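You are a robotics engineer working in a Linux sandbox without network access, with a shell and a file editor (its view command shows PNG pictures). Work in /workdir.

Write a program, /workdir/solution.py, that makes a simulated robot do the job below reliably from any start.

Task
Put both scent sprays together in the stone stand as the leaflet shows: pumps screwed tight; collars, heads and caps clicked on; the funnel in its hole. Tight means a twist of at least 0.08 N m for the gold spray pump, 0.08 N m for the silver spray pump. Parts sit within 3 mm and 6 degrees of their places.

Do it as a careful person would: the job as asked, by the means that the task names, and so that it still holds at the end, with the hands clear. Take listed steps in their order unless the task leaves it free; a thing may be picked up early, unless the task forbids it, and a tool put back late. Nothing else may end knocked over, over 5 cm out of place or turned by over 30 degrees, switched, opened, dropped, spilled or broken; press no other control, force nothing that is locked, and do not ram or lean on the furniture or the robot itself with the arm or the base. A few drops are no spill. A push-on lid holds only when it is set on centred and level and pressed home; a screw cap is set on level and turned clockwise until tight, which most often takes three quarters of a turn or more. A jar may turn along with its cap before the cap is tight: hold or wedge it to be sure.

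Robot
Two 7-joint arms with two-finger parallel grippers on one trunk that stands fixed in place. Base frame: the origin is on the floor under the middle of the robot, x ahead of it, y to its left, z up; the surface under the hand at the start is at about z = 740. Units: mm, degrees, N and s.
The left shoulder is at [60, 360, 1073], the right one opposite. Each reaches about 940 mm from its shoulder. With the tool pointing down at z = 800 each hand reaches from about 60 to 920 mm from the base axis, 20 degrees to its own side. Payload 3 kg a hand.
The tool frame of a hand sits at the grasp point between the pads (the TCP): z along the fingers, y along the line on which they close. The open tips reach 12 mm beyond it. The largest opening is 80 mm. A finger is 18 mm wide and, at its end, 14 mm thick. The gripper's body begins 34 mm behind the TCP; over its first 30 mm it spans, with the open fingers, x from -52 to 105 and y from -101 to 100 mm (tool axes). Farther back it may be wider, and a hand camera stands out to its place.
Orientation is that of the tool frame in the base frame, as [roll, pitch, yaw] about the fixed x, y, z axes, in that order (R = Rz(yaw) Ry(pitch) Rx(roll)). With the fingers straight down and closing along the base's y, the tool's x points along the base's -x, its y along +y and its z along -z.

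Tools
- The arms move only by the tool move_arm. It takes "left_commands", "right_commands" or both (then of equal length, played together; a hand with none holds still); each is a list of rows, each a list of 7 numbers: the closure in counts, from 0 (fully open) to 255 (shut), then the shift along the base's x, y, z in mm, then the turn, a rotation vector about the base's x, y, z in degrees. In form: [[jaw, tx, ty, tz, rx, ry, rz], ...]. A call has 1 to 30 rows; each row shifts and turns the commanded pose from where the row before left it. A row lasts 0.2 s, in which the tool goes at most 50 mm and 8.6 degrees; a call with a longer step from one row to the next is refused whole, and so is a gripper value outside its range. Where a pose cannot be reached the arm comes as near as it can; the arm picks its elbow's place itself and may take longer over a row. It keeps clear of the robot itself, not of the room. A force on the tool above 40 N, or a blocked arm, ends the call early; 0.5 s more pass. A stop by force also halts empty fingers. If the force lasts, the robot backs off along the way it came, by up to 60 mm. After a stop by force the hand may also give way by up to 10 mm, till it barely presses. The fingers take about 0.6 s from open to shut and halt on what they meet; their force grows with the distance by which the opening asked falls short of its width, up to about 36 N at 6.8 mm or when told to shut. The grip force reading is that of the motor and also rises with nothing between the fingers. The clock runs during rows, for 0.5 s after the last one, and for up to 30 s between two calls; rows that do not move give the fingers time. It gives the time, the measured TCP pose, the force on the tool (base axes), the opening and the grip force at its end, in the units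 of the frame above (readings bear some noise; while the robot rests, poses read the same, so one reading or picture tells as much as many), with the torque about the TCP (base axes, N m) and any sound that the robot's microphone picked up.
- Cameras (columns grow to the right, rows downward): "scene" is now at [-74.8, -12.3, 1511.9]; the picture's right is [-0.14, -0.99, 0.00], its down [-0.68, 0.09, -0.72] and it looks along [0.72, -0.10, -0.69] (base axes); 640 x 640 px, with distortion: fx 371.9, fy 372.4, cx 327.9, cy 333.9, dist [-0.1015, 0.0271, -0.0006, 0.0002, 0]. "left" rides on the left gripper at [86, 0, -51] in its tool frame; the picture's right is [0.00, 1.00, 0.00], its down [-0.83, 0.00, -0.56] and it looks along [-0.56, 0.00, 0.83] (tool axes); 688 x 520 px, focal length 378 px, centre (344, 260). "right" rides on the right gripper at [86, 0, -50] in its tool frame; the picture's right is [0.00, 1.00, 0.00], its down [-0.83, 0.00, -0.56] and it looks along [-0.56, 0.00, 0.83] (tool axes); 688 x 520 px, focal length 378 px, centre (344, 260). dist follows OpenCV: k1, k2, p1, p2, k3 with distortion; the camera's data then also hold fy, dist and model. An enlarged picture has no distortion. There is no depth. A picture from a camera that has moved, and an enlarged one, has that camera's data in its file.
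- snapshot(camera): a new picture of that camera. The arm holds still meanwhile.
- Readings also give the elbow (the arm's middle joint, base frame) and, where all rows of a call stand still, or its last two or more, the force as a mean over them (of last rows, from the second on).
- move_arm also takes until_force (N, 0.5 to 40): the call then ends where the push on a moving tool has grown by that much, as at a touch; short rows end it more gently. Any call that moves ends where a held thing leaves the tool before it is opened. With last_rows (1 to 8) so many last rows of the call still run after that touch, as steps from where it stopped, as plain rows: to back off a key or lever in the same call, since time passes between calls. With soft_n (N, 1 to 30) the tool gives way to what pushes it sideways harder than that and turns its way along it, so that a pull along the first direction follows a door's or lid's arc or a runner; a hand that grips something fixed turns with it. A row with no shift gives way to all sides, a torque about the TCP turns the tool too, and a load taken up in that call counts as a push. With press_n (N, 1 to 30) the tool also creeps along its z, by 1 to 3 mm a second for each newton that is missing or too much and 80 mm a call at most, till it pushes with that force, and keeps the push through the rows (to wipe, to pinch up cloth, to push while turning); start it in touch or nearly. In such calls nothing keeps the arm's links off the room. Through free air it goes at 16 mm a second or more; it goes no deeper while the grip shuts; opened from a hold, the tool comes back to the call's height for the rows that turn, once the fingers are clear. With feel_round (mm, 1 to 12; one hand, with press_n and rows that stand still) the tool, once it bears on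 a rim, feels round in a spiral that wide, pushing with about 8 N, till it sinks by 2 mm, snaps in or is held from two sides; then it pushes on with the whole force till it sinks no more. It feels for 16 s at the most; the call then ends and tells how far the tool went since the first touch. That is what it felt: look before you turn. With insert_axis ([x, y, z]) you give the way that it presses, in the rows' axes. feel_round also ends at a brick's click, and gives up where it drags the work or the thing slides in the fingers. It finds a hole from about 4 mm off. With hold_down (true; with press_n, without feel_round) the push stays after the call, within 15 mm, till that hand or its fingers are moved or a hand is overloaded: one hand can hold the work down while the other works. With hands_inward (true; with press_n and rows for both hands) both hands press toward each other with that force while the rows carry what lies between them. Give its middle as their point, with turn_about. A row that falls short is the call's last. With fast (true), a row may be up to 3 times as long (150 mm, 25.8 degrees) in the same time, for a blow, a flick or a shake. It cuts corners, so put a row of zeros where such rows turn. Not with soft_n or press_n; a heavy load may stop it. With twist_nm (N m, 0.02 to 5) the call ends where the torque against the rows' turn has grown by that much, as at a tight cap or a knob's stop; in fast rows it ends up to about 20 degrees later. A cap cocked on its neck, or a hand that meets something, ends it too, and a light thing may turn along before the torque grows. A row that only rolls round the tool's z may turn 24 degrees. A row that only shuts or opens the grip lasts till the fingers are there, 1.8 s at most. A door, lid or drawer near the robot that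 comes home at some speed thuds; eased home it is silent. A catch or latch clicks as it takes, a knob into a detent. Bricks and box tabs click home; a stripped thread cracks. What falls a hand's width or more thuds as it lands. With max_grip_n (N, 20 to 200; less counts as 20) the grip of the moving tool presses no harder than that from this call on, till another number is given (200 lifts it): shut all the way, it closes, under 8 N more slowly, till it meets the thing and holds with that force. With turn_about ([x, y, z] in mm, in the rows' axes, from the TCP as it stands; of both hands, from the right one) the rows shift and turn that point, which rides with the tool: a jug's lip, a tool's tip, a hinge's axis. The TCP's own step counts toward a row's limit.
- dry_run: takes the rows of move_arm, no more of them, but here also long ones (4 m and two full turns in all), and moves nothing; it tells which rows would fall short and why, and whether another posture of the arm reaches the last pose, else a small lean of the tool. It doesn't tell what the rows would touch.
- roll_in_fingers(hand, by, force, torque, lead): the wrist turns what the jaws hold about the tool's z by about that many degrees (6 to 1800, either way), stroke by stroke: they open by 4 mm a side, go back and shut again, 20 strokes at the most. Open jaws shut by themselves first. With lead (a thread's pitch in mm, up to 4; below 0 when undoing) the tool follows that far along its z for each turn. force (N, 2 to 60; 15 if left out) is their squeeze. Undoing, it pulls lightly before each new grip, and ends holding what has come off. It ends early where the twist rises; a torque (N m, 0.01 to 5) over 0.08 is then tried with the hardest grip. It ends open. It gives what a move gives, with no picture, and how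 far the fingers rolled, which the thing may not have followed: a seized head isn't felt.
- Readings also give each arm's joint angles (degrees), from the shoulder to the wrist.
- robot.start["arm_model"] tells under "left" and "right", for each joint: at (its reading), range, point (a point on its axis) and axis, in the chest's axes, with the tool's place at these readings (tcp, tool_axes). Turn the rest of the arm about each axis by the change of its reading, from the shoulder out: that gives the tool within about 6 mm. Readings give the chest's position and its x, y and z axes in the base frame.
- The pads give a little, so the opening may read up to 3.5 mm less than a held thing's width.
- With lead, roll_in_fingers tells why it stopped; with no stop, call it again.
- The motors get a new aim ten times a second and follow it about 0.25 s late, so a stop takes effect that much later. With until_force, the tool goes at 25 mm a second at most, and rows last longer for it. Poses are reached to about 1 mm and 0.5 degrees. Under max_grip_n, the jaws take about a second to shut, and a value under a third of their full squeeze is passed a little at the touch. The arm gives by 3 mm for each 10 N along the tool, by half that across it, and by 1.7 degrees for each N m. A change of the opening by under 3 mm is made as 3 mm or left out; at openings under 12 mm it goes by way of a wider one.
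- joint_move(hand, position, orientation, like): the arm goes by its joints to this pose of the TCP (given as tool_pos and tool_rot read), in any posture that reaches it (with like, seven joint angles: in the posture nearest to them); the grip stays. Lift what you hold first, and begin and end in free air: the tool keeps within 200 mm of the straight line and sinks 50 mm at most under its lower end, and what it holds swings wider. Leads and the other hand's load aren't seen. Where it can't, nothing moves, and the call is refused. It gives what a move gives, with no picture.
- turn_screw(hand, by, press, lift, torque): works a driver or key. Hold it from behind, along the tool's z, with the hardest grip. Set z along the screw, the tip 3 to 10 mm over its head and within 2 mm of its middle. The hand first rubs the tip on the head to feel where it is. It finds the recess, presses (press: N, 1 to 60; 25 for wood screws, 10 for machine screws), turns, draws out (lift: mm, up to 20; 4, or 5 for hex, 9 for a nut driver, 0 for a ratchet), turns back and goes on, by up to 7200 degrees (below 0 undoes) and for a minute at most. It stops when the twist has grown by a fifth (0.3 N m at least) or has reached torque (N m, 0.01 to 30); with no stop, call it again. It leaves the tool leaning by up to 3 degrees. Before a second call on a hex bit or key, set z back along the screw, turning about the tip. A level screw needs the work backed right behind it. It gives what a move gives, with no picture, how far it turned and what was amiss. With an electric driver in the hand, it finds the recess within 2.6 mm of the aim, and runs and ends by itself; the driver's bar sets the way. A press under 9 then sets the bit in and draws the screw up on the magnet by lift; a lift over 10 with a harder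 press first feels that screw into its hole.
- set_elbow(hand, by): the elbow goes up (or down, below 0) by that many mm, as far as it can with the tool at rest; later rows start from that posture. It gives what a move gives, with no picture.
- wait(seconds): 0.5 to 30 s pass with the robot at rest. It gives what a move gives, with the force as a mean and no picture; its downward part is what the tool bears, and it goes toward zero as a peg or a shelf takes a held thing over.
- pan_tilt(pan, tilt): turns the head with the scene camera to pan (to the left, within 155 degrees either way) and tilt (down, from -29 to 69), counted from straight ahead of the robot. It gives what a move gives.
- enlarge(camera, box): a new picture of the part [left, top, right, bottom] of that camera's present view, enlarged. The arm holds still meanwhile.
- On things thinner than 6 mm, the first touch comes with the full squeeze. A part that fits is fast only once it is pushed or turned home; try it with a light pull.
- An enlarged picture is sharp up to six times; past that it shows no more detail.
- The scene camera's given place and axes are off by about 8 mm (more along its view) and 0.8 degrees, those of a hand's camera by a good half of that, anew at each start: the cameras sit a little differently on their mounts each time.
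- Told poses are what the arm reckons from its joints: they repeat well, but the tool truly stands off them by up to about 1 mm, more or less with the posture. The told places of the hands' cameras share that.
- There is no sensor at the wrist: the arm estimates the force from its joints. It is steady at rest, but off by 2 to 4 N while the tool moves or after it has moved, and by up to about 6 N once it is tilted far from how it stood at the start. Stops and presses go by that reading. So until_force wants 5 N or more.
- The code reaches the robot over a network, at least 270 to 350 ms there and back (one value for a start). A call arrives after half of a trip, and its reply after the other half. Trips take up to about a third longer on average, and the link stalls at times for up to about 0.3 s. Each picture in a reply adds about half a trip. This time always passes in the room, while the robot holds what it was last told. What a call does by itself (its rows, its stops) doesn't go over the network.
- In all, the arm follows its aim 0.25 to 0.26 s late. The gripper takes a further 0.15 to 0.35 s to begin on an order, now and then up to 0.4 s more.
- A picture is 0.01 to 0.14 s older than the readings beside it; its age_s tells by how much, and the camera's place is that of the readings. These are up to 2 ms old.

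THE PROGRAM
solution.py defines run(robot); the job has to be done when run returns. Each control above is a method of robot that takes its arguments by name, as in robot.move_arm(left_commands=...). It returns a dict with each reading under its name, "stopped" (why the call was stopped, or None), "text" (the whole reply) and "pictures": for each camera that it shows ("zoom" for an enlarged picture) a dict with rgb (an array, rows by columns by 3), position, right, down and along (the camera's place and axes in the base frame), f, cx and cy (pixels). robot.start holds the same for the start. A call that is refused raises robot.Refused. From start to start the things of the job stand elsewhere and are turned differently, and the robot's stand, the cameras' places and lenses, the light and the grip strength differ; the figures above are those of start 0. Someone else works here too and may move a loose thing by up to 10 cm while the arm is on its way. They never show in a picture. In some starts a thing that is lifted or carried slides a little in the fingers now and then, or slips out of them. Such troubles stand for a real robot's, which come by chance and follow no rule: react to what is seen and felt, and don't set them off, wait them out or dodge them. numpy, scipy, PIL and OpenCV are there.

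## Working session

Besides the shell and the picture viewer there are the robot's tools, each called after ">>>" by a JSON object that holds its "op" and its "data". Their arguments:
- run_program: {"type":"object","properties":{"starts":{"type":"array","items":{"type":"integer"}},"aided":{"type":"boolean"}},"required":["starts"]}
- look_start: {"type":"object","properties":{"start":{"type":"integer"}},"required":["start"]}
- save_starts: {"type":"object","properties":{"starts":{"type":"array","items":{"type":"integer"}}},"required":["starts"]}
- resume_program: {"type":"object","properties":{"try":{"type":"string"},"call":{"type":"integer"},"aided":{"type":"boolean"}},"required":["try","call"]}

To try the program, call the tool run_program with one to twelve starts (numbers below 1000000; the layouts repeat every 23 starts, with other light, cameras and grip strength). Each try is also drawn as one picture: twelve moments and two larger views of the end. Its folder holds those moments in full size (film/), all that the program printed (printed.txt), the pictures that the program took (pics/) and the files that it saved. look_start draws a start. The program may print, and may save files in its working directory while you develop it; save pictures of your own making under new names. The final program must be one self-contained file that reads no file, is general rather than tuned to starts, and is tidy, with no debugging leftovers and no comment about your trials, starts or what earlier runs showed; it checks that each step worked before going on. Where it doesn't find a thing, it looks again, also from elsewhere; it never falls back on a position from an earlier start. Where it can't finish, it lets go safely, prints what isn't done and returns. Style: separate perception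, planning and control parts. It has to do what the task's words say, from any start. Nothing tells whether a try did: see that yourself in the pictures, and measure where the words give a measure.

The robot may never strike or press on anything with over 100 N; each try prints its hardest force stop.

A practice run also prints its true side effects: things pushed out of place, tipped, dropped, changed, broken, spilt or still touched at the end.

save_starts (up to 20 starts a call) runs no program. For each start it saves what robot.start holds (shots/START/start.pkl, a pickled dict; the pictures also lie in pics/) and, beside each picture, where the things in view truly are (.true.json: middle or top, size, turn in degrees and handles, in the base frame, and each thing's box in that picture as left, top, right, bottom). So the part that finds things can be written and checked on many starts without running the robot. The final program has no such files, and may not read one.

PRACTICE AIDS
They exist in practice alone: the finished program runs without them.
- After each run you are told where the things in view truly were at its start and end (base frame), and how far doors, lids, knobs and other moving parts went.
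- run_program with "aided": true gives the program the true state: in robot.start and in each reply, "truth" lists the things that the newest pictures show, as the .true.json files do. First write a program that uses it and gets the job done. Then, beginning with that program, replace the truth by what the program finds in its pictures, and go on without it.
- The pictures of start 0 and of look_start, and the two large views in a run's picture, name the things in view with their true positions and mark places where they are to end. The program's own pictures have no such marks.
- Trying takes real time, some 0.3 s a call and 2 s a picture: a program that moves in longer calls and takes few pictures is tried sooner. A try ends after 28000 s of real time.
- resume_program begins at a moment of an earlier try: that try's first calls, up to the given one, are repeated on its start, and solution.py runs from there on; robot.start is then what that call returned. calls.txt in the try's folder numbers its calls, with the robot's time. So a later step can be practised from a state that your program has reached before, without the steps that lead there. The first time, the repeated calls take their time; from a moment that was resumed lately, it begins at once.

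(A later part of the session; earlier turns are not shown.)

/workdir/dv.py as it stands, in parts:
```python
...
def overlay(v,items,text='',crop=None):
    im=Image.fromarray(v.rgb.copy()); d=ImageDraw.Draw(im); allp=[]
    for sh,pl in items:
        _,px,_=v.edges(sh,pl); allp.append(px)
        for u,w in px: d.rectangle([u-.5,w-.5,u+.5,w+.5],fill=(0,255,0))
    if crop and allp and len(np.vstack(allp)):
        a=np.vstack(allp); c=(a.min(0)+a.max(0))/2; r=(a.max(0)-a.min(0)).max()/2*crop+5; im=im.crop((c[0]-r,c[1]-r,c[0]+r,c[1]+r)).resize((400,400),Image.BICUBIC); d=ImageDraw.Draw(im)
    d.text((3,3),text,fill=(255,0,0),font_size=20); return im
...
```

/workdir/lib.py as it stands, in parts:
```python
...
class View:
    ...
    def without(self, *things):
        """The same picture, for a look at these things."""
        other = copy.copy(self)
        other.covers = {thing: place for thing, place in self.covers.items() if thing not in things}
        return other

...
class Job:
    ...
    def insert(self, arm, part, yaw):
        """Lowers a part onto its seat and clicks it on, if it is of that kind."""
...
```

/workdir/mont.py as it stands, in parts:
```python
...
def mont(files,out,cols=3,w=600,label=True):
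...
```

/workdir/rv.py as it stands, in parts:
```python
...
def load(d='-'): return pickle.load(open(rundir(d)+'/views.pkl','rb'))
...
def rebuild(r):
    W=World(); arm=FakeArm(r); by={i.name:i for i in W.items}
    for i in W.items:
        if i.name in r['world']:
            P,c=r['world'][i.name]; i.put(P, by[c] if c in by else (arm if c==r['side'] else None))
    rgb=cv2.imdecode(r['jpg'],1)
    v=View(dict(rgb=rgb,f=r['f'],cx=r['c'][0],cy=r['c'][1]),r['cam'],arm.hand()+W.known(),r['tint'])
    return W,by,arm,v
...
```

>>> {"op": "run_program", "data": {"starts": [3,14,20,106,8,17], "aided": true}}

```text
start 3: the program ran to its end; ended at 606 s after 337 calls; force stops 0; side effects: none; picture: runs/049_start3/film.png
truly, at the start (base frame, mm): stone stand middle [520.0, 100.0, 753.0], turned 31.0 degrees; pink flacon middle [591.0, 332.0, 777.0], turned 6.0 degrees; blue flacon middle [730.0, 351.0, 777.0], turned 168.0 degrees; little funnel middle [735.0, -225.0, 800.0], turned -90.0 degrees; gold spray pump middle [597.0, -111.0, 751.0], turned 27.0 degrees; gold collar middle [687.0, 69.0, 747.0], turned -34.0 degrees; gold spray head middle [758.0, 133.0, 748.0], turned -117.0 degrees; red flacon cap middle [666.0, -214.0, 758.0], turned 51.0 degrees; silver spray pump middle [456.0, -86.0, 751.0], turned 21.0 degrees; silver collar middle [494.0, 307.0, 747.0], turned -7.0 degrees; silver spray head middle [737.0, 7.0, 748.0], turned -38.0 degrees; blue flacon cap middle [670.0, -313.0, 758.0], turned 61.0 degrees; scent spray leaflet middle [939.0, 57.0, 873.0], turned -91.0 degrees
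truly, at the end (base frame, mm): 
pink flacon: let fall 0
pink flacon: it keeps lying otherwise than planned
Not done: pink flacon, blue flacon, gold pump, silver pump, gold collar, silver collar, gold head, silver head, red cap, blue cap, funnel

start 14: the program ran to its end; ended at 5853 s after 2421 calls; force stops 0; side effects: none; picture: runs/049_start14/film.png
truly, at the start (base frame, mm): stone stand middle [633.0, 63.0, 753.0], turned -171.0 degrees; pink flacon middle [684.0, 333.0, 777.0], turned 98.0 degrees; blue flacon middle [910.0, 430.0, 777.0], turned 28.0 degrees; little funnel middle [785.0, -125.0, 800.0], turned -90.0 degrees; gold spray pump middle [808.0, 265.0, 751.0], turned 52.0 degrees; gold collar middle [592.0, 262.0, 747.0], turned -132.0 degrees; gold spray head middle [533.0, 268.0, 748.0], turned -129.0 degrees; red flacon cap middle [496.0, -14.0, 758.0], turned -73.0 degrees; silver spray pump middle [653.0, -75.0, 751.0], turned 93.0 degrees; silver collar middle [476.0, 356.0, 747.0], turned -125.0 degrees; silver spray head middle [688.0, -121.0, 748.0], turned -89.0 degrees; blue flacon cap middle [706.0, -40.0, 758.0], turned 48.0 degrees
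truly, at the end (base frame, mm): stone stand middle [633.0, 63.0, 753.0], turned -171.0 degrees; pink flacon middle [684.0, 71.0, 785.0], turned 100.0 degrees; blue flacon middle [615.0, 60.0, 785.0], turned 99.0 degrees; little funnel middle [785.0, -125.0, 800.0], turned -90.0 degrees; gold spray pump middle [684.0, 71.0, 798.0], turned -29.0 degrees; gold collar middle [592.0, 262.0, 747.0], turned -132.0 degrees; gold spray head middle [533.0, 268.0, 748.0], turned -129.0 degrees; red flacon cap middle [420.0, -22.0, 758.0], turned -73.0 degrees; silver spray pump middle [570.0, 47.0, 783.0], turned 146.0 degrees; silver collar middle [476.0, 356.0, 747.0], turned -125.0 degrees; silver spray head middle [688.0, -121.0, 748.0], turned -89.0 degrees; blue flacon cap middle [580.0, -153.0, 757.0], turned 21.0 degrees
pink flacon: let fall 25
blue flacon: let fall 50
gold pump: let fall 25
gold pump: the gold pump isn't where it was
gold pump: it slipped out of the fingers
silver pump: let fall 50
silver pump: it isn't on its seat
silver pump: it isn't on its seat
silver pump: it isn't on its seat
silver pump: it isn't on its seat
silver pump: it isn't on its seat
silver pump: it isn't on its seat
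silver pump: it isn't on its seat
silver pump: it isn't on its seat
silver pump: it isn't on its seat
silver pump: it isn't on its seat
silver pump: it isn't on its seat
silver pump: it isn't on its seat
silver pump: it isn't on its seat
Not done: silver pump, gold collar, silver collar, gold head, silver head, red cap, blue cap, funnel

start 20: the program ran to its end; ended at 3061 s after 1812 calls; force stops 0; side effects: none; picture: runs/049_start20/film.png
truly, at the start (base frame, mm): stone stand middle [611.0, -127.0, 753.0], turned 82.0 degrees; pink flacon middle [777.0, 183.0, 777.0], turned 147.0 degrees; blue flacon middle [866.0, 310.0, 777.0], turned -98.0 degrees; little funnel middle [735.0, -325.0, 800.0], turned -90.0 degrees; gold spray pump middle [783.0, 67.0, 751.0], turned 62.0 degrees; gold collar middle [685.0, 193.0, 747.0], turned -56.0 degrees; gold spray head middle [601.0, 193.0, 748.0], turned 137.0 degrees; red flacon cap middle [624.0, 32.0, 758.0], turned 4.0 degrees; silver spray pump middle [743.0, -3.0, 751.0], turned 5.0 degrees; silver collar middle [594.0, 333.0, 747.0], turned -157.0 degrees; silver spray head middle [720.0, -78.0, 748.0], turned -174.0 degrees; blue flacon cap middle [498.0, -110.0, 758.0], turned 171.0 degrees
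truly, at the end (base frame, mm): stone stand middle [611.0, -127.0, 753.0], turned 82.0 degrees; pink flacon middle [603.0, -178.0, 785.0], turned 82.0 degrees; blue flacon middle [613.0, -108.0, 785.0], turned 172.0 degrees; little funnel middle [735.0, -325.0, 800.0], turned -90.0 degrees; gold spray pump middle [603.0, -178.0, 798.0], turned 105.0 degrees; gold collar middle [603.0, -178.0, 818.0], turned 1.0 degrees; gold spray head middle [603.0, -178.0, 835.0], turned -43.0 degrees; red flacon cap middle [624.0, 32.0, 758.0], turned 4.0 degrees; silver spray pump middle [613.0, -108.0, 798.0], turned -135.0 degrees; silver collar middle [613.0, -108.0, 818.0], turned -80.0 degrees; silver spray head middle [630.0, -61.0, 774.0], turned -163.0 degrees; blue flacon cap middle [498.0, -110.0, 758.0], turned 171.0 degrees
pink flacon: let fall 70
blue flacon: let fall 25
gold pump: let fall 0
gold pump: the fingers met something on the way down
gold pump: its seat isn't where it was
pink flacon: the fingers met something on the way down
silver pump: let fall 25
gold collar: it slipped out of the fingers
gold collar: let fall 25
gold collar: it slipped out of the fingers
silver collar: let fall 25
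#### PROBE FOUND gold head [ 601. -180.  831.] true [601. 195. 740.]
gold head: let fall 25
#### PROBE FOUND silver head [ 612. -110.  830.] true [722. -85. 740.]
silver head: let fall 50
silver head: it isn't between the fingers
silver head: the silver head isn't where it was
silver head: the silver head isn't where it was
silver head: the fingers shut to 25.9 mm, not on the part
silver head: the silver head isn't where it was
silver head: the fingers shut to 2.5 mm, not on the part
Not done: silver head, red cap, blue cap, funnel

start 106: the program ran to its end; ended at 1957 s after 1159 calls; force stops 5, the hardest at 57 N; side effects: sc pink is still touched; sc pink collar is still touched; picture: runs/049_start106/film.png
truly, at the start (base frame, mm): stone stand middle [633.0, 63.0, 753.0], turned -171.0 degrees; pink flacon middle [684.0, 333.0, 777.0], turned 98.0 degrees; blue flacon middle [910.0, 430.0, 777.0], turned 28.0 degrees; little funnel middle [785.0, -125.0, 800.0], turned -90.0 degrees; gold spray pump middle [808.0, 265.0, 751.0], turned 52.0 degrees; gold collar middle [592.0, 262.0, 747.0], turned -132.0 degrees; gold spray head middle [533.0, 268.0, 748.0], turned -129.0 degrees; red flacon cap middle [496.0, -14.0, 758.0], turned -73.0 degrees; silver spray pump middle [653.0, -75.0, 751.0], turned 93.0 degrees; silver collar middle [476.0, 356.0, 747.0], turned -125.0 degrees; silver spray head middle [688.0, -121.0, 748.0], turned -89.0 degrees; blue flacon cap middle [706.0, -40.0, 758.0], turned 48.0 degrees
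truly, at the end (base frame, mm): stone stand middle [633.0, 64.0, 753.0], turned -168.0 degrees; pink flacon middle [377.0, 522.0, 1014.0], turned -80.0 degrees; blue flacon middle [616.0, 61.0, 785.0], turned 12.0 degrees; little funnel middle [785.0, -125.0, 800.0], turned -90.0 degrees; gold spray pump middle [378.0, 522.0, 1026.0], turned -104.0 degrees; gold collar middle [379.0, 523.0, 1046.0], turned 48.0 degrees; gold spray head middle [380.0, 524.0, 1063.0], turned -112.0 degrees; red flacon cap middle [513.0, -107.0, 758.0], turned -56.0 degrees; silver collar middle [616.0, 61.0, 818.0], turned -151.0 degrees; silver spray head middle [616.0, 61.0, 835.0], turned -49.0 degrees; blue flacon cap middle [706.0, -40.0, 758.0], turned 48.0 degrees
pink flacon: let fall 25
blue flacon: let fall 0
gold pump: it slipped out of the fingers
gold pump: let fall 50
silver pump: let fall 70
#### PROBE FOUND gold collar [682.  73. 816.] true [591. 262. 740.]
gold collar: let fall 0
silver collar: let fall 50
#### PROBE FOUND gold head [682.  74. 829.] true [532. 268. 740.]
gold head: let fall 25
#### PROBE FOUND silver head [612.  64. 830.] true [ 688. -121.  740.]
silver head: let fall 3
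silver head: it isn't on its seat
red cap: let fall 50
red cap: it doesn't go in
red cap: the fingers met something on the way down
red cap: its seat isn't where it was
the left hand didn't get there (out of reach)
the left hand didn't get there (stopped in row 1 (left hand): the force on the tool passed its limit at 44 N (the readings are from after the stop); the commanded pose is now the measured one)
the left hand didn't get there (out of reach)
the left hand didn't get there (out of reach)
the left hand didn't get there (stopped in row 1 (left hand): the force on the tool passed its limit at 57 N (the readings are from after the stop); the commanded pose is now the measured one)
the left hand didn't get there (out of reach)
the left hand didn't get there (out of reach)
the left hand didn't get there (stopped in row 1 (left hand): the force on the tool passed its limit at 54 N (the readings are from after the stop); the commanded pose is now the measured one)
the left hand didn't get there (out of reach)
the left hand didn't get there (out of reach)
the left hand didn't get there (stopped in row 1 (left hand): the force on the tool passed its limit at 52 N (the readings are from after the stop); the commanded pose is now the measured one)
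the left hand didn't get there (out of reach)
the left hand didn't get there (out of reach)
the left hand didn't get there (stopped in row 1 (left hand): the force on the tool passed its limit at 55 N (the readings are from after the stop); the commanded pose is now the measured one)
the left hand didn't get there (out of reach)
the left hand didn't get there (out of reach)
Not done: pink flacon, red cap, blue cap, funnel

start 8: the program ran to its end; ended at 1802 s after 1006 calls; force stops 0; side effects: none; picture: runs/049_start8/film.png
truly, at the start (base frame, mm): stone stand middle [711.0, 71.0, 753.0], turned 171.0 degrees; pink flacon middle [596.0, 232.0, 777.0], turned 72.0 degrees; blue flacon middle [733.0, 296.0, 777.0], turned 102.0 degrees; little funnel middle [735.0, -225.0, 800.0], turned -90.0 degrees; gold spray pump middle [518.0, 71.0, 751.0], turned -146.0 degrees; gold collar middle [438.0, 232.0, 747.0], turned 109.0 degrees; gold spray head middle [518.0, 284.0, 748.0], turned 38.0 degrees; red flacon cap middle [626.0, -237.0, 758.0], turned 92.0 degrees; silver spray pump middle [567.0, -45.0, 751.0], turned -103.0 degrees; silver collar middle [790.0, 233.0, 747.0], turned -36.0 degrees; silver spray head middle [738.0, 164.0, 748.0], turned -110.0 degrees; blue flacon cap middle [780.0, -71.0, 758.0], turned -5.0 degrees
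truly, at the end (base frame, mm): stone stand middle [711.0, 71.0, 753.0], turned 170.0 degrees; pink flacon middle [762.0, 62.0, 785.0], turned 81.0 degrees; blue flacon middle [694.0, 74.0, 785.0], turned 171.0 degrees; little funnel middle [735.0, -225.0, 800.0], turned -90.0 degrees; gold spray pump middle [762.0, 62.0, 798.0], turned 91.0 degrees; gold collar middle [762.0, 62.0, 818.0], turned -151.0 degrees; gold spray head middle [762.0, 89.0, 774.0], turned 143.0 degrees; red flacon cap middle [626.0, -237.0, 758.0], turned 92.0 degrees; silver spray pump middle [694.0, 74.0, 798.0], turned 89.0 degrees; silver collar middle [694.0, 74.0, 818.0], turned -103.0 degrees; silver spray head middle [733.0, 195.0, 748.0], turned 122.0 degrees; blue flacon cap middle [441.0, 22.0, 758.0], turned 120.0 degrees
pink flacon: let fall 50
blue flacon: let fall 0
gold pump: let fall 50
gold pump: the gold pump isn't where it was
silver pump: let fall 0
#### PROBE FOUND gold collar [764.  67. 818.] true [439. 235. 740.]
gold collar: it isn't between the fingers
gold collar: let fall 0
silver collar: let fall 50
silver collar: it slipped out of the fingers
#### PROBE FOUND gold head [761.  68. 831.] true [517. 286. 740.]
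gold head: let fall 25
gold head: the gold head isn't where it was
gold head: the fingers shut to 2.7 mm, not on the part
gold head: the gold head isn't where it was
gold head: the gold head isn't where it was
gold head: the gold head isn't where it was
gold head: the fingers shut to 0.0 mm, not on the part
gold head: the gold head isn't where it was
gold head: it isn't between the fingers
gold head: the gold head isn't where it was
Not done: gold head, silver head, red cap, blue cap, funnel

start 17: the program ran to its end; ended at 4031 s after 2323 calls; force stops 0; side effects: sc blue cap is still touched; picture: runs/049_start17/film.png
truly, at the start (base frame, mm): stone stand middle [730.0, 135.0, 753.0], turned 86.0 degrees; pink flacon middle [707.0, 369.0, 777.0], turned 179.0 degrees; blue flacon middle [784.0, 279.0, 777.0], turned -27.0 degrees; little funnel middle [785.0, -175.0, 800.0], turned -90.0 degrees; gold spray pump middle [546.0, 87.0, 751.0], turned -163.0 degrees; gold collar middle [605.0, 443.0, 747.0], turned 155.0 degrees; gold spray head middle [593.0, 304.0, 748.0], turned -117.0 degrees; red flacon cap middle [585.0, -144.0, 758.0], turned -165.0 degrees; silver spray pump middle [627.0, -214.0, 751.0], turned 4.0 degrees; silver collar middle [852.0, 305.0, 747.0], turned -165.0 degrees; silver spray head middle [829.0, 207.0, 748.0], turned 176.0 degrees; blue flacon cap middle [648.0, -32.0, 758.0], turned -22.0 degrees
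truly, at the end (base frame, mm): stone stand middle [730.0, 135.0, 753.0], turned 86.0 degrees; pink flacon middle [727.0, 83.0, 785.0], turned 176.0 degrees; blue flacon middle [732.0, 153.0, 785.0], turned -94.0 degrees; little funnel middle [785.0, -175.0, 800.0], turned -90.0 degrees; red flacon cap middle [727.0, 83.0, 833.0], turned 137.0 degrees; silver collar middle [732.0, 153.0, 818.0], turned 149.0 degrees; blue flacon cap middle [375.0, 553.0, 1040.0], turned 11.0 degrees
pink flacon: let fall 25
blue flacon: let fall 70
gold pump: let fall 25
silver pump: let fall 0
gold collar: let fall 25
silver collar: let fall 25
#### PROBE FOUND gold head [724.  82. 830.] true [592. 305. 740.]
gold head: let fall 0
gold head: the gold head isn't where it was
#### PROBE FOUND silver head [729. 154. 828.] true [830. 208. 740.]
silver head: let fall 50
red cap: let fall 25
blue cap: let fall 70
blue cap: the fingers shut to 26.6 mm, not on the part
blue cap: it isn't on its seat
blue cap: it isn't on its seat
blue cap: it isn't on its seat
a place to look at is out of reach
blue cap: it isn't on its seat
a place to look at is out of reach
a place to look at is out of reach
blue cap: it isn't on its seat
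a place to look at is out of reach
a place to look at is out of reach
blue cap: it isn't on its seat
a place to look at is out of reach
a place to look at is out of reach
blue cap: it isn't on its seat
a place to look at is out of reach
a place to look at is out of reach
blue cap: it isn't on its seat
a place to look at is out of reach
a place to look at is out of reach
blue cap: it isn't on its seat
a place to look at is out of reach
a place to look at is out of reach
blue cap: it isn't on its seat
a place to look at is out of reach
a place to look at is out of reach
blue cap: it isn't on its seat
a place to look at is out of reach
a place to look at is out of reach
blue cap: it isn't on its seat
Not done: blue cap, funnel
```

```bash
cd /workdir && awk '/DROPPED red cap/{f=1} f' runs/049_start106/log.txt | sed 's/ q\[[^]]*\]//' | cut -c1-190 | sed -n 1,112p | grep -v "^  \[.*j0 " 
```

```text
#### DROPPED red cap 50 71 T[630.0, 225.0] [735.0, 779.0] tilt90
PRINT red cap: let fall 50
  [1648] move l 1x j255 [0, 0, 0, 0, 0, 0]  -> [647.8, 104.7, 913.9] F[-0.6, 0.9, -1.0] w0.0  
 recog v265 ['red cap'] a1149 -> 0.76 red cap [626.4, 245.1, 757.0] lean 90.3 hd -80.8 T[630.0, 225.0] [735.0, 779.0] tilt90 
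== approach red cap 
plan red cap: left seat slant 45.0 o[16.09  0.   19.09] c0.1 start [630.4 220.6 759.1 -80.8 -45.3   0. ] end [683.4  73.  839.1 -90.   45.    0. ] 
 recog v267 ['red cap'] a1314 -> 0.77 red cap [627.8, 243.3, 757.0] lean 89.8 hd -80.8 T[630.0, 225.0] [735.0, 779.0] tilt90 
 track red cap v268 s0.79 moved 0.43 [627.6, 243.3, 757.4] lean 89.9 hd -80.8 T[630.0, 225.0] [735.0, 779.0] tilt90 
  [1664] move l 1x j99 [0, 0, 0, 0, 0, 0]  -> [630.1, 220.8, 819.9] F[-1.9, 0.2, -0.6] w49.0  
  [1665] move l 2x j99 [1.5, -2.0, -23.4, -0.5, 0.1, -0.2]  -> [632.5, 219.0, 796.6] F[-0.8, -0.2, -1.5] w49.0  
  [1668] move l 10x j99 [-0.9, -0.2, -37.0, -0.1, -0.2, 0.1] {'until_force': 7} -> [631.3, 219.4, 759.8] F[-1.6, -0.9, -1.5] w49.0  
 track red cap v269 s0.77 moved 0.6 [627.3, 243.2, 757.5] lean 89.3 hd -81.1 T[630.0, 225.0] [735.0, 779.0] tilt90 
  [1670] move l 1x j255 [0, 0, 0, 0, 0, 0]  -> [631.4, 219.4, 759.9] F[-1.4, -0.9, -1.8] w33.3  
 taken o[15.43  0.07 18.77] 
== deliver left red cap
plan red cap: left seat slant 44.4 o[15.43  0.07 18.77] c0.0 start None end [683.3  72.9 838.4 -90.   44.3   0. ] 
  [1674] move l 9x j255 [0.0, 0.0, 128.3, 0.0, 0.0, 0.0]  -> [630.8, 218.8, 888.3] F[-0.9, -1.7, -1.7] w33.3  
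  [1677] move l 13x j255 [52.5, -145.9, -0.1, -88.9, -7.2, -8.8]  -> [683.6, 74.0, 888.9] F[-1.7, 0.1, -0.5] w33.3  
 track stone stand v270 s0.66 moved 1.28 [633.0, 62.4, 741.1] lean 0.0 hd -170.6 T[633.0, 63.0] [740.0, 766.0] tilt0 
 held red cap v271 s0.81 True o[16.06 -0.17 18.52] slant 45.2 spin 0.0 T[683.0, 73.0] [863.0, 900.0] tilt1 
== line_up left red cap -90.0 34 1.0
  [1680] move l 4x j255 [0.9, -1.3, -15.4, -0.6, -0.1, -0.4] {'until_force': 7} -> [683.8, 72.2, 873.2] F[-1.5, 0.8, -0.9] w33.3  
 held red cap v272 s0.78 True o[15.87 -0.16 18.61] slant 45.0 spin 0.0 T[684.0, 71.0] [848.0, 885.0] tilt0 
 seat v272 s0.73 [0.67 0.71 0.71 0.73] True goal [684.02  71.38 815.  ] miss [-0.41 -1.11 33.81] lean 0.1 
  [1683] move l 1x j255 [0.2, 0.6, 0.1, -0.0, -0.1, 0.2] {'until_force': 7} -> [683.8, 72.2, 873.2] F[-1.3, 0.8, -1.0] w33.3  
 held red cap v273 s0.78 True o[15.86 -0.14 18.62] slant 45.1 spin 0.0 T[684.0, 71.0] [848.0, 885.0] tilt0 
 seat v273 s0.72 [0.67 0.71 0.71 0.72] True goal [683.95  70.65 814.58] miss [-0.32 -0.4  34.24] lean 0.1 
== line_up left red cap -90.0 14 0.5
  [1687] move l 6x j255 [0.3, 0.4, -20.2, -0.1, -0.1, 0.2] {'until_force': 7} -> [684.4, 73.2, 853.5] F[-0.3, 1.6, 0.3] w33.3  
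 held red cap v274 s0.78 True o[16.08 -0.15 18.49] slant 45.3 spin 0.0 T[684.0, 72.0] [828.0, 865.0] tilt0 
 seat v274 s0.74 [0.68 0.71 0.71 0.74] True goal [684.06  68.38 814.34] miss [ 0.17  3.11 14.71] lean 0.3 
  [1689] move l 1x j255 [-0.2, -3.0, -0.7, -0.3, -0.1, -0.2] {'until_force': 7} -> [683.8, 70.1, 852.1] F[-0.6, 1.1, -0.3] w33.3  
 held red cap v275 s0.79 True o[16.03 -0.14 18.51] slant 45.3 spin 0.0 T[684.0, 70.0] [827.0, 864.0] tilt0 
 seat v275 s0.75 [0.69 0.75 0.75 0.74] True goal [683.73  68.02 814.05] miss [-0.04  0.11 13.65] lean 0.2 
  [1692] move l 12x j255 [0.0, 0.0, -15.1, 0.0, 0.0, 0.0] {'until_force': 7} -> [683.8, 70.9, 850.5] F[-1.1, 0.1, -0.1] w33.3 STOP  UF 
  [1694] move l 5x j255 [0, 0, 0, 0, 0, 0] {'press_n': 8} -> [684.1, 70.8, 850.4] F[-2.0, 0.4, 6.7] w33.3  
  [1711] move l 8x j255 [0, 0, 0, 0, 0, 0] {'press_n': 10, 'feel_round': 2.5} -> [684.2, 70.7, 850.4] F[-3.3, -1.6, 6.9] w33.3  {'the left tool went since the first touch': [0.0, -0.1, 0.0]}
  [1712] move l 1x j255 [0.0, 0.0, 3.0, 0.0, 0.0, 0.0]  -> [684.6, 72.2, 850.4] F[-2.0, 0.2, 0.2] w33.3  
== line_up left red cap -90.0 14 0.5
  [1713] move l 1x j255 [-0.7, -2.3, 2.1, 0.5, 0.1, 0.1] {'until_force': 7} -> [684.0, 69.7, 853.1] F[-1.4, -0.9, -1.1] w33.3  
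 held red cap v276 s0.79 True o[16.05 -0.06 18.42] slant 45.5 spin 0.0 T[684.0, 69.0] [827.0, 865.0] tilt0 
 seat v276 s0.72 [0.7  0.72 0.72 0.72] True goal [683.55  68.33 814.42] miss [ 0.38 -0.43 14.31] lean 0.3 
  [1716] move l 1x j255 [-0.2, 0.3, -0.2, -0.2, 0.0, 0.1] {'until_force': 7} -> [683.7, 70.1, 852.8] F[-0.9, -0.9, -1.0] w33.3  
 held red cap v277 s0.80 True o[15.97 -0.03 18.47] slant 45.4 spin 0.0 T[684.0, 69.0] [827.0, 864.0] tilt0 
 seat v277 s0.75 [0.62 0.66 0.75 0.74] True goal [683.62  68.01 814.3 ] miss [ 0.03  0.19 14.16] lean 0.2 
  [1719] move l 12x j255 [0.0, 0.0, -15.7, 0.0, 0.0, 0.0] {'until_force': 7} -> [683.8, 70.3, 850.5] F[0.0, -0.7, -0.5] w33.3 STOP  UF 
  [1721] move l 5x j255 [0, 0, 0, 0, 0, 0] {'press_n': 8} -> [683.9, 70.1, 850.5] F[0.2, -0.9, 7.5] w33.3  
  [1738] move l 8x j255 [0, 0, 0, 0, 0, 0] {'press_n': 10, 'feel_round': 2.5} -> [683.6, 72.4, 850.3] F[-1.4, -0.9, 5.7] w33.3  {'the left tool went since the first touch': [-0.3, 2.3, 0.1]}
  [1739] move l 1x j255 [0.0, 0.0, 3.3, 0.0, 0.0, 0.0]  -> [683.1, 73.4, 850.5] F[0.3, 0.2, -0.5] w33.3  
== line_up left red cap -90.0 14 0.5
  [1740] move l 2x j255 [0.6, -3.5, 2.1, 0.1, 0.3, -0.6] {'until_force': 7} -> [684.2, 69.8, 852.1] F[-0.4, 0.4, -2.1] w33.3  
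 held red cap v278 s0.79 True o[16.12 -0.04 18.34] slant 45.7 spin 0.0 T[684.0, 69.0] [827.0, 864.0] tilt1 
 seat v278 s0.74 [0.65 0.73 0.73 0.74] True goal [684.19  68.54 814.15] miss [-0.14 -0.35 13.59] lean 0.6 
  [1744] move l 12x j255 [0.0, 0.0, -15.1, 0.0, 0.0, 0.0] {'until_force': 7} -> [684.5, 70.2, 850.2] F[-0.7, 0.6, -1.4] w33.3 STOP  UF 
  [1746] move l 5x j255 [0, 0, 0, 0, 0, 0] {'press_n': 8} -> [684.6, 70.1, 850.1] F[-1.6, 0.4, 8.5] w33.3  
  [1762] move l 8x j255 [0, 0, 0, 0, 0, 0] {'press_n': 10, 'feel_round': 2.5} -> [685.3, 69.1, 850.4] F[-4.2, 1.4, 7.6] w33.3  {'the left tool went since the first touch': [0.6, -0.9, 0.2]}
  [1764] move l 1x j255 [0.0, 0.0, 3.1, 0.0, 0.0, 0.0]  -> [685.3, 68.1, 850.6] F[-1.3, -0.4, -1.2] w33.3  
== line_up left red cap -90.0 14 0.5
  [1765] move l 1x j255 [-1.1, 2.3, 1.9, -0.5, -0.1, -0.1] {'until_force': 7} -> [684.2, 69.7, 852.3] F[-1.4, -0.5, -0.8] w33.3  
 held red cap v279 s0.79 True o[15.96  0.01 18.34] slant 45.6 spin 0.0 T[685.0, 69.0] [827.0, 864.0] tilt0 
 seat v279 s0.75 [0.69 0.75 0.75 0.73] True goal [684.01  67.6  814.42] miss [ 0.26  0.16 13.65] lean 0.4 
  [1768] move l 12x j255 [0.0, 0.0, -15.1, 0.0, 0.0, 0.0] {'until_force': 7} -> [684.6, 70.3, 850.3] F[-1.6, 0.5, -0.6] w33.3 STOP  UF 
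  [1770] move l 5x j255 [0, 0, 0, 0, 0, 0] {'press_n': 8} -> [684.8, 70.2, 850.2] F[-2.7, 0.5, 8.3] w33.3  
  [1787] move l 8x j255 [0, 0, 0, 0, 0, 0] {'press_n': 10, 'feel_round': 2.5} -> [686.5, 70.0, 850.5] F[-4.0, 1.2, 6.3] w33.3  {'the left tool went since the first touch': [1.4, -0.1, 0.3]}
  [1788] move l 1x j255 [0.0, 0.0, 3.1, 0.0, 0.0, 0.0]  -> [687.2, 70.5, 850.4] F[-0.7, 0.7, -0.3] w33.3  
PRINT red cap: it doesn't go in
  [1789] move l 1x j255 [0, 0, 0, 0, 0, 0]  -> [687.4, 70.7, 850.4] F[-0.4, 0.7, -1.1] w33.3  
== set_down left red cap
plan red cap: left stopover slant 45.6 o[15.96  0.01 18.34] c0.0 start None end [ 500.3 -119.4  769.3 -120.    25.6    0. ] 
  [1791] move l 3x j255 [0.0, 0.0, 33.6, 0.0, 0.0, 0.0]  -> [686.4, 70.6, 883.7] F[0.1, -0.2, -0.9] w33.3  
  [1793] move l 7x j255 [-186.1, -190.0, 0.3, 19.3, -5.3, -30.7]  -> [501.3, -118.6, 884.6] F[-0.4, 1.8, -0.2] w33.3  
  [1800] move l 30x j255 [0.0, 0.0, -89.8, 0.0, 0.0, 0.0] {'until_force': 7} -> [501.0, -119.1, 793.9] F[-1.9, 0.8, 0.0] w33.3  
  [1804] move l 13x j255 [0.0, 0.0, -27.0, 0.0, 0.0, 0.0] {'until_force': 7} -> [501.2, -119.1, 769.9] F[-2.0, -0.2, -0.9] w33.3 STOP  UF 
  [1805] move l 1x j117 [0, 0, 0, 0, 0, 0]  -> [501.2, -119.1, 769.8] F[-1.8, -0.4, -1.2] w43.1  
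  [1807] move l 5x j117 [0.0, 0.0, 36.7, 0.0, 0.0, 0.0]  -> [501.3, -118.9, 806.1] F[-0.8, 0.7, 0.4] w43.1  
  [1809] move l 1x j255 [0, 0, 0, 0, 0, 0]  -> [501.3, -118.8, 806.0] F[-1.1, 0.4, 0.5] w0.0  
  [1811] move l 1x j117 [0, 0, 0, 0, 0, 0]  -> [501.3, -118.9, 806.0] F[-1.0, 0.7, 0.5] w43.4  
== search_for red cap
  [1813] move l 6x j117 [0.0, 0.0, 75.4, 0.0, 0.0, 0.0]  -> [500.5, -118.5, 881.9] F[-0.8, 0.3, -1.4] w43.4  
 any v281 red cap at [684.  68. 840.] -> 0.43 [687.5, 72.7, 778.1] lean 7.7 hd -153.5 hub [685.  71. 799.] T[513.0, -107.0] [740.0, 777.0] tilt0 (4.2s)
== approach red cap 
plan red cap: left seat slant 7.5 o[ 4.01  0.   33.49] c0.7 start [ 685.7   69.5  811.6 -120.     0.7    0. ] end [683.6  67.6 848.1   0.    7.5   0. ] (1.7s)
 track red cap v282 s0.38 moved 1.01 [688.3, 73.3, 778.0] lean 7.7 hd -150.1 T[513.0, -107.0] [740.0, 777.0] tilt0 
  [1833] move l 1x j99 [0, 0, 0, 0, 0, 0]  -> [685.1, 69.5, 871.9] F[-0.9, -0.4, -0.3] w49.0  
  [1834] move l 2x j99 [1.3, 0.5, -33.1, 0.5, -0.0, 0.3]  -> [686.9, 70.3, 838.6] F[-0.8, -0.2, -1.0] w49.0  
  [1836] move l 7x j99 [-0.5, -0.3, -27.1, -0.0, -0.1, -0.3] {'until_force': 7} -> [686.9, 70.5, 823.0] F[-1.5, -1.2, 0.2] w49.0 STOP  UF 
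PRINT red cap: the fingers met something on the way down
== approach red cap 
plan red cap: left seat slant 0.0 o[ 0.    0.   33.75] c0.9 start [ 684.2   72.2  811.4 -165.    -7.3    0. ] end [ 684.    67.6  848.2 -120.    -0.     0. ] (1.6s)
  [1840] move l 4x j99 [0.0, 0.0, 49.8, 0.0, 0.0, 0.0]  -> [685.8, 70.4, 872.1] F[-2.0, -0.3, -0.9] w49.0  
 track red cap v283 s0.52 moved 0.44 [688.5, 73.5, 777.8] lean 7.7 hd -152.4 T[513.0, -107.0] [740.0, 777.0] tilt0 
  [1845] move l 1x j99 [0, 0, 0, 0, 0, 0]  -> [685.1, 72.2, 873.0] F[-1.7, -1.0, -1.5] w49.0  
  [1846] move l 2x j99 [-0.8, 0.2, -34.4, 0.0, -0.2, -0.2]  -> [684.0, 71.7, 838.1] F[-1.1, -1.1, -0.3] w49.0  
  [1848] move l 7x j99 [0.3, 0.7, -26.9, -0.1, 0.2, 0.2] {'until_force': 7} -> [684.5, 72.6, 812.2] F[-1.4, -0.6, -1.2] w49.0  
 track red cap v284 s0.47 moved 0.08 [688.5, 73.5, 777.8] lean 7.7 hd -152.3 T[513.0, -107.0] [740.0, 777.0] tilt0 
  [1851] move l 1x j255 [0, 0, 0, 0, 0, 0]  -> [684.2, 72.4, 812.5] F[0.4, -2.2, -0.5] w34.7  
 taken o[ 0.05 -0.88 34.95] 
== deliver left red cap
plan red cap: left seat slant 0.1 o[ 0.05 -0.88 34.95] c0.0 start None end [ 684.8   67.1  849.4 -120.     0.1    0. ] 
  [1854] move l 6x j255 [0.0, 0.0, 84.0, 0.0, 0.0, 0.0]  -> [684.1, 73.4, 895.4] F[0.6, -1.2, -2.1] w33.6  
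  [1856] move l 7x j255 [0.7, -6.3, 1.1, -4.2, 5.6, 44.8]  -> [684.8, 66.7, 897.6] F[-1.6, 0.9, -2.7] w33.6  
 track stone stand v285 s0.43 moved 3.83 [632.9, 63.6, 740.9] lean 0.0 hd -170.0 T[633.0, 64.0] [740.0, 766.0] tilt0 
 held red cap v286 s0.44 True o[ 8.68 -0.39 36.38] slant 5.5 spin 0.0 T[513.0, -107.0] [740.0, 777.0] tilt0 
plan red cap: left seat slant 5.5 o[ 8.68 -0.39 36.38] c0.0 start None end [689.2  73.  851.9   0.    5.5   0. ] 
  [1863] move l 18x j255 [4.4, 6.3, 0.5, -4.0, -2.1, 120.3]  -> [687.9, 73.5, 897.5] F[-1.2, -0.3, -1.9] w33.6  
```

```bash
cd /workdir && awk '/DROPPED pink/{f=1} f' runs/049_start3/log.txt | sed 's/ q\[[^]]*\]//' | cut -c1-200 | grep -v "^  \[" | sed -n 1,45p
```

```text
#### DROPPED pink flacon 0 59 T[484.0, 59.0] [756.0, 810.0] tilt73
PRINT pink flacon: let fall 0
 recog v27 ['pink flacon'] a3118 -> 0.48 pink flacon [463.9, 87.8, 782.4] lean 89.2 hd -53.4 T[484.0, 59.0] [756.0, 810.0] tilt73 (1.1s)
== approach pink flacon 
plan pink flacon: right seat slant -45.0 o[-35.   0.  38.] c0.0 start [494.7  46.4 785.3 126.6  44.2   0. ] end [473.8  75.9 798.5 121.9 -45.    0. ] 
 recog v29 ['pink flacon'] a4866 -> 0.45 pink flacon [474.6, 66.1, 740.1] lean 0.0 hd 68.0 T[484.0, 59.0] [756.0, 810.0] tilt73 
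 track pink flacon v30 s0.42 moved 0.71 [474.2, 66.7, 740.1] lean 0.0 hd 69.5 T[484.0, 59.0] [756.0, 810.0] tilt73 
plan pink flacon: right seat slant -7.5 o[-6.46  0.   52.08] c0.0 start [474.3  67.1 792.6  69.5  -7.5   0. ] end [474.7  74.4 799.3 121.9  -7.5   0. ] 
 recog v32 ['pink flacon'] a4198 -> 0.38 pink flacon [456.1, 88.4, 782.6] lean 89.4 hd -48.0 T[484.0, 59.0] [756.0, 810.0] tilt73 
 track pink flacon v33 s0.41 moved 0.64 [456.9, 89.6, 781.5] lean 88.0 hd -49.7 T[484.0, 59.0] [756.0, 810.0] tilt73 
plan pink flacon: right seat slant -45.0 o[-35.   0.  38.] c0.0 start [490.3  50.3 785.4 130.3  43.    0. ] end [473.8  75.9 798.5 121.9 -45.    0. ] 
 recog v35 ['pink flacon'] a4755 -> 0.40 pink flacon [497.4, 69.9, 782.5] lean 89.3 hd -146.7 T[484.0, 59.0] [756.0, 810.0] tilt73 (1.1s)
 track pink flacon v36 s0.40 moved 0.68 [497.9, 69.2, 782.6] lean 89.2 hd -147.2 T[484.0, 59.0] [756.0, 810.0] tilt73 
plan pink flacon: left seat slant 37.5 o[30.13  0.   42.27] c0.0 start [ 454.3   41.1  785.2 -147.2  -51.7    0. ] end [ 476.4   75.1  798.7 -148.1   37.5    0. ] 
 recog v38 ['pink flacon'] a3696 -> 0.61 pink flacon [464.2, 90.4, 782.3] lean 89.3 hd -58.1 T[484.0, 59.0] [756.0, 810.0] tilt73 (1.0s)
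 track pink flacon v39 s0.60 moved 0.52 [464.3, 90.3, 781.3] lean 88.3 hd -58.1 T[484.0, 59.0] [756.0, 810.0] tilt73 
PRINT pink flacon: it keeps lying otherwise than planned
== search_for pink flacon
 any v41 pink flacon at [484.  60. 784.] -> 0.67 [496.2, 39.1, 789.3] lean 107.1 hd 121.9 hub [479.  67. 779.] T[484.0, 59.0] [756.0, 810.0] tilt73 (4.0s)
== approach pink flacon 
plan pink flacon: right seat slant 45.0 o[32.88  0.   40.12] c0.8 start [469.3  82.2 779.  121.9 -62.1   0. ] end [477.6  69.7 798.5 121.9  45.    0. ] 
 track pink flacon v42 s0.60 moved 0.84 [495.7, 38.8, 790.6] lean 108.0 hd 121.3 T[484.0, 59.0] [756.0, 810.0] tilt73 
 track pink flacon v43 s0.77 moved 0.56 [495.6, 38.9, 790.4] lean 106.8 hd 121.5 T[484.0, 59.0] [756.0, 810.0] tilt73 
 track pink flacon v44 s0.76 moved 0.4 [495.7, 39.1, 789.9] lean 105.7 hd 121.6 T[484.0, 59.0] [756.0, 810.0] tilt73 
 track pink flacon v45 s0.76 moved 0.07 [495.6, 39.0, 789.6] lean 105.1 hd 121.5 T[484.0, 59.0] [756.0, 810.0] tilt73 
 taken o[33.33 -0.07 39.59] 
== deliver right pink flacon
plan pink flacon: right seat slant 44.5 o[33.33 -0.07 39.59] c0.0 start None end [476.9  70.7 798.4 121.4  44.5   0. ] 
 track stone stand v46 s0.72 moved 1.87 [520.0, 100.0, 739.1] lean 0.0 hd 31.5 T[520.0, 100.0] [740.0, 766.0] tilt0 
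 held pink flacon v47 s0.76 True o[34.17  0.17 39.64] slant 45.9 spin 0.3 T[473.0, 75.0] [771.0, 846.0] tilt178 
== line_up right pink flacon 121.9 21 0.5
 held pink flacon v48 s0.75 True o[34.28  0.2  39.72] slant 45.4 spin 0.4 T[476.0, 73.0] [756.0, 831.0] tilt180 
 seat v48 s0.77 [0.72 0.72 0.72 0.77] True goal [476.08  72.67 747.64] miss [-0.45  0.49 20.9 ] lean 0.5 
 held pink flacon v49 s0.75 True o[34.22  0.17 39.76] slant 45.3 spin 0.3 T[476.0, 73.0] [756.0, 831.0] tilt179 
 seat v49 s0.74 [0.7  0.7  0.7  0.74] True goal [475.66  73.33 747.35] miss [-0.06 -0.38 20.77] lean 0.2 
== inspect right pink flacon
 seat v50 s0.74 [0.68 0.68 0.68 0.74] True goal [473.84  70.71 747.23] miss [-2.32 -2.03 12.37] lean 0.9 
 seated pink flacon v50 s0.60 True [ 0.08 13.05  0.01] T[474.0, 71.0] [748.0, 822.0] tilt180 
== approach pink flacon 
plan pink flacon: right seat slant 7.5 o[ 6.46  0.   52.08] c0.0 start [474.1  70.4 812.8 121.    7.5   0. ] end None 
== inspect right pink flacon
 seat v51 s0.71 [0.64 0.65 0.65 0.71] True goal [473.34  70.25 747.6 ] miss [ 0.07  0.04 13.05] lean 0.0 
 seated pink flacon v51 s0.47 True [ 0.02 11.79  0.12] T[474.0, 71.0] [748.0, 822.0] tilt180 
 taken o[ 6.72 -0.07 52.38] 
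== inspect right pink flacon
```

```bash
cd /workdir && s(){ awk "/DROPPED $2/{f=1} f" runs/049_start$1/log.txt | grep -v "^  \[\|^== \(appr\|insp\|look\)" | sed 's/ o\[[^]]*\]//; s/ ([0-9.]*s)//; s/ end \[.*//' | cut -c1-170 | sed -n 1,$3p; echo; }; s 17 "blue cap" 9; s 8 "gold head" 12; s 20 "silver head" 4; s 14 "silver pump" 8; grep -h -B1 "PROBE FOUND" runs/049*/log.txt | grep any | cut -c1-130
```

```text
#### DROPPED blue cap 70 78 T[656.0, 178.0] [740.0, 774.0] tilt90
PRINT blue cap: let fall 70
 recog v246 ['blue cap'] a1091 -> 0.67 blue cap [669.7, 190.6, 757.0] lean 90.0 hd -135.9 T[656.0, 178.0] [740.0, 774.0] tilt90 
plan blue cap: left away slant 0.0 c0.0 start [654.6 176.  760.  -45.    0.    0. ]
 recog v248 ['blue cap'] a1157 -> 0.76 blue cap [669.5, 190.8, 757.0] lean 90.3 hd -135.6 T[656.0, 178.0] [740.0, 774.0] tilt90 
 track blue cap v249 s0.77 moved 0.19 [669.6, 190.7, 757.0] lean 90.4 hd -135.5 T[656.0, 178.0] [740.0, 774.0] tilt90 
 track blue cap v250 s0.76 moved 0.59 [669.4, 191.1, 757.6] lean 90.8 hd -135.3 T[656.0, 178.0] [740.0, 774.0] tilt90 
PRINT blue cap: the fingers shut to 26.6 mm, not on the part
 recog v252 ['blue cap'] a1150 -> 0.17 blue cap [872.0, 323.8, 757.1] lean 90.1 hd -110.9 T[541.0, 224.0] [1006.0, 1057.0] tilt111 

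#### DROPPED gold head 25 48 T[762.0, 89.0] [766.0, 782.0] tilt0
PRINT gold head: let fall 25
 GONE silver head v234 
 recog v235 ['gold head'] a295 -> 0.74 gold head [765.0, 91.4, 766.0] lean 0.0 hd 0.1 T[762.0, 89.0] [766.0, 782.0] tilt0 
 recog v236 ['silver head'] a186 -> 0.54 silver head [734.5, 197.8, 756.1] lean 180.0 hd 180.0 T[733.0, 195.0] [740.0, 756.0] tilt180 
plan gold head: left seat slant 7.5 c2.3 start [ 765.9   94.7  783.4 -105.     7.5    0. ]
PRINT gold head: the gold head isn't where it was
 recog v239 ['gold head'] a296 -> 0.76 gold head [764.1, 92.3, 765.9] lean 0.0 hd 1.5 T[762.0, 89.0] [766.0, 782.0] tilt0 
== search_for gold head
 any v241 gold head at [763.  63. 843.] -> 0.47 [759.0, 69.2, 837.9] lean 133.9 hd -81.8 hub [760.  63. 832.] T[762.0, 89.0] [766.0, 782.0] tilt0
plan gold head: left stopover slant 120.0 c1.5 start [759.5  65.5 842.  -81.8 -13.9   0. ]
 track gold head v242 s0.44 moved 1.24 [759.1, 70.5, 837.9] lean 133.7 hd -81.7 T[762.0, 89.0] [766.0, 782.0] tilt0 

#### DROPPED silver head 50 49 T[630.0, -61.0] [766.0, 782.0] tilt0
PRINT silver head: let fall 50
== search_for silver head
 any v334 silver head at [ 613. -110.  841.] -> 0.46 [617.5, -105.8, 823.4] lean 48.0 hd -144.0 hub [ 612. -110.  829.] T[630.0, -61.0] [766.0, 782.0] tilt0

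#### DROPPED silver pump 50 103 T[570.0, 47.0] [745.0, 821.0] tilt18
PRINT silver pump: let fall 50
 recog v128 ['silver pump'] a1804 -> 0.06 silver pump [227.1, 87.7, 751.4] lean 91.2 hd -35.7 T[570.0, 47.0] [745.0, 821.0] tilt18 
== search_for silver pump
 any v143 silver pump at [615.  60. 823.] -> 0.26 [668.0, 53.8, 799.8] lean 78.1 hd 171.9 hub [613.  62. 812.] T[570.0, 47.0] [745.0, 821.0] tilt18
 any v145 silver pump at [599.   9. 760.] -> 0.07 [588.6, 82.7, 748.8] lean 81.5 hd -80.7 hub [598.  27. 757.] T[570.0, 47.0] [745.0, 821.0] tilt18
 any v147 red cap at [419. -21. 761.] -> 0.88 [420.3, -20.8, 738.6] lean 1.4 hd -2.1 hub [420. -21. 760.] T[420.0, -22.0] [740.0, 777.0] tilt0
 any v147 silver pump at [419. -21. 761.] -> 0.00 [394.2, -33.8, 770.0] lean 113.3 hd 29.9 hub [440.  -8. 747.] T[570.0, 47.0] [745.0, 821.0] tilt18

 any v129 gold collar at [684.  72. 822.] -> 0.38 [683.0, 71.6, 809.1] lean 14.0 hd 138.9 hub [682.  73. 816.] T[592.0, 262.0] [74
 any v185 gold head at [684.  72. 842.] -> 0.49 [685.0, 73.6, 820.4] lean 21.8 hd 169.2 hub [682.  74. 829.] T[533.0, 268.0] [740.
 any v211 silver head at [614.  61. 840.] -> 0.43 [615.4, 64.2, 822.0] lean 19.9 hd -179.8 hub [612.  64. 830.] T[688.0, -121.0] [
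 any v167 gold head at [727.  84. 840.] -> 0.48 [729.2, 79.3, 823.5] lean 44.4 hd 153.4 hub [724.  82. 830.] T[593.0, 304.0] [740.
 any v192 silver head at [733. 153. 841.] -> 0.42 [734.9, 148.8, 823.0] lean 56.6 hd 141.2 hub [729. 154. 828.] T[829.0, 207.0] [7
 any v266 gold head at [ 603. -176.  840.] -> 0.47 [603.7, -185.2, 838.2] lean 139.5 hd 121.1 hub [ 601. -180.  831.] T[601.0, 193
 any v311 silver head at [ 614. -109.  841.] -> 0.44 [616.5, -105.7, 823.5] lean 46.1 hd -137.6 hub [ 612. -110.  830.] T[721.0, -
 any v147 gold collar at [764.  64. 823.] -> 0.37 [765.4, 65.7, 811.0] lean 21.2 hd 138.8 hub [764.  67. 818.] T[438.0, 232.0] [74
 any v227 gold head at [764.  66. 844.] -> 0.55 [762.6, 67.7, 822.0] lean 9.6 hd -179.9 hub [761.  68. 831.] T[518.0, 284.0] [740.
```

```bash
cd /workdir && cat > tmp/sh.py <<'EOF'
import sys; sys.path.insert(0,'/workdir')
from rv import *
def one(V,k,tag=''):
    r=V[k]; W,by,arm,v=rebuild(r); fits=dict(r['fits']); im=None
    for n,P in fits.items():
        vv=v.without(by[n])
        if im is not None: vv.rgb=np.array(im)
        im=overlay(vv,[(by[n].shape,P)],f"{tag} {k} "+list(fits)[0])
    return im if im is not None else overlay(v,[],f'{tag} {k}')
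if __name__=='__main__':
    ims=[]
    for a in sys.argv[3:]:
        run,idx=a.split('='); V=load(run)
        for k in idx.split(','): ims.append(one(V,int(k),run))
    mont(ims,'/workdir/tmp/m.png',int(sys.argv[1]),int(sys.argv[2]))
EOF
OMP_NUM_THREADS=1 python3 tmp/sh.py 4 450 49:17=249,250,251 49:8=235,237 49:20=319,321,333 49:14=122,124,142,143
```

```text
(no output)
```

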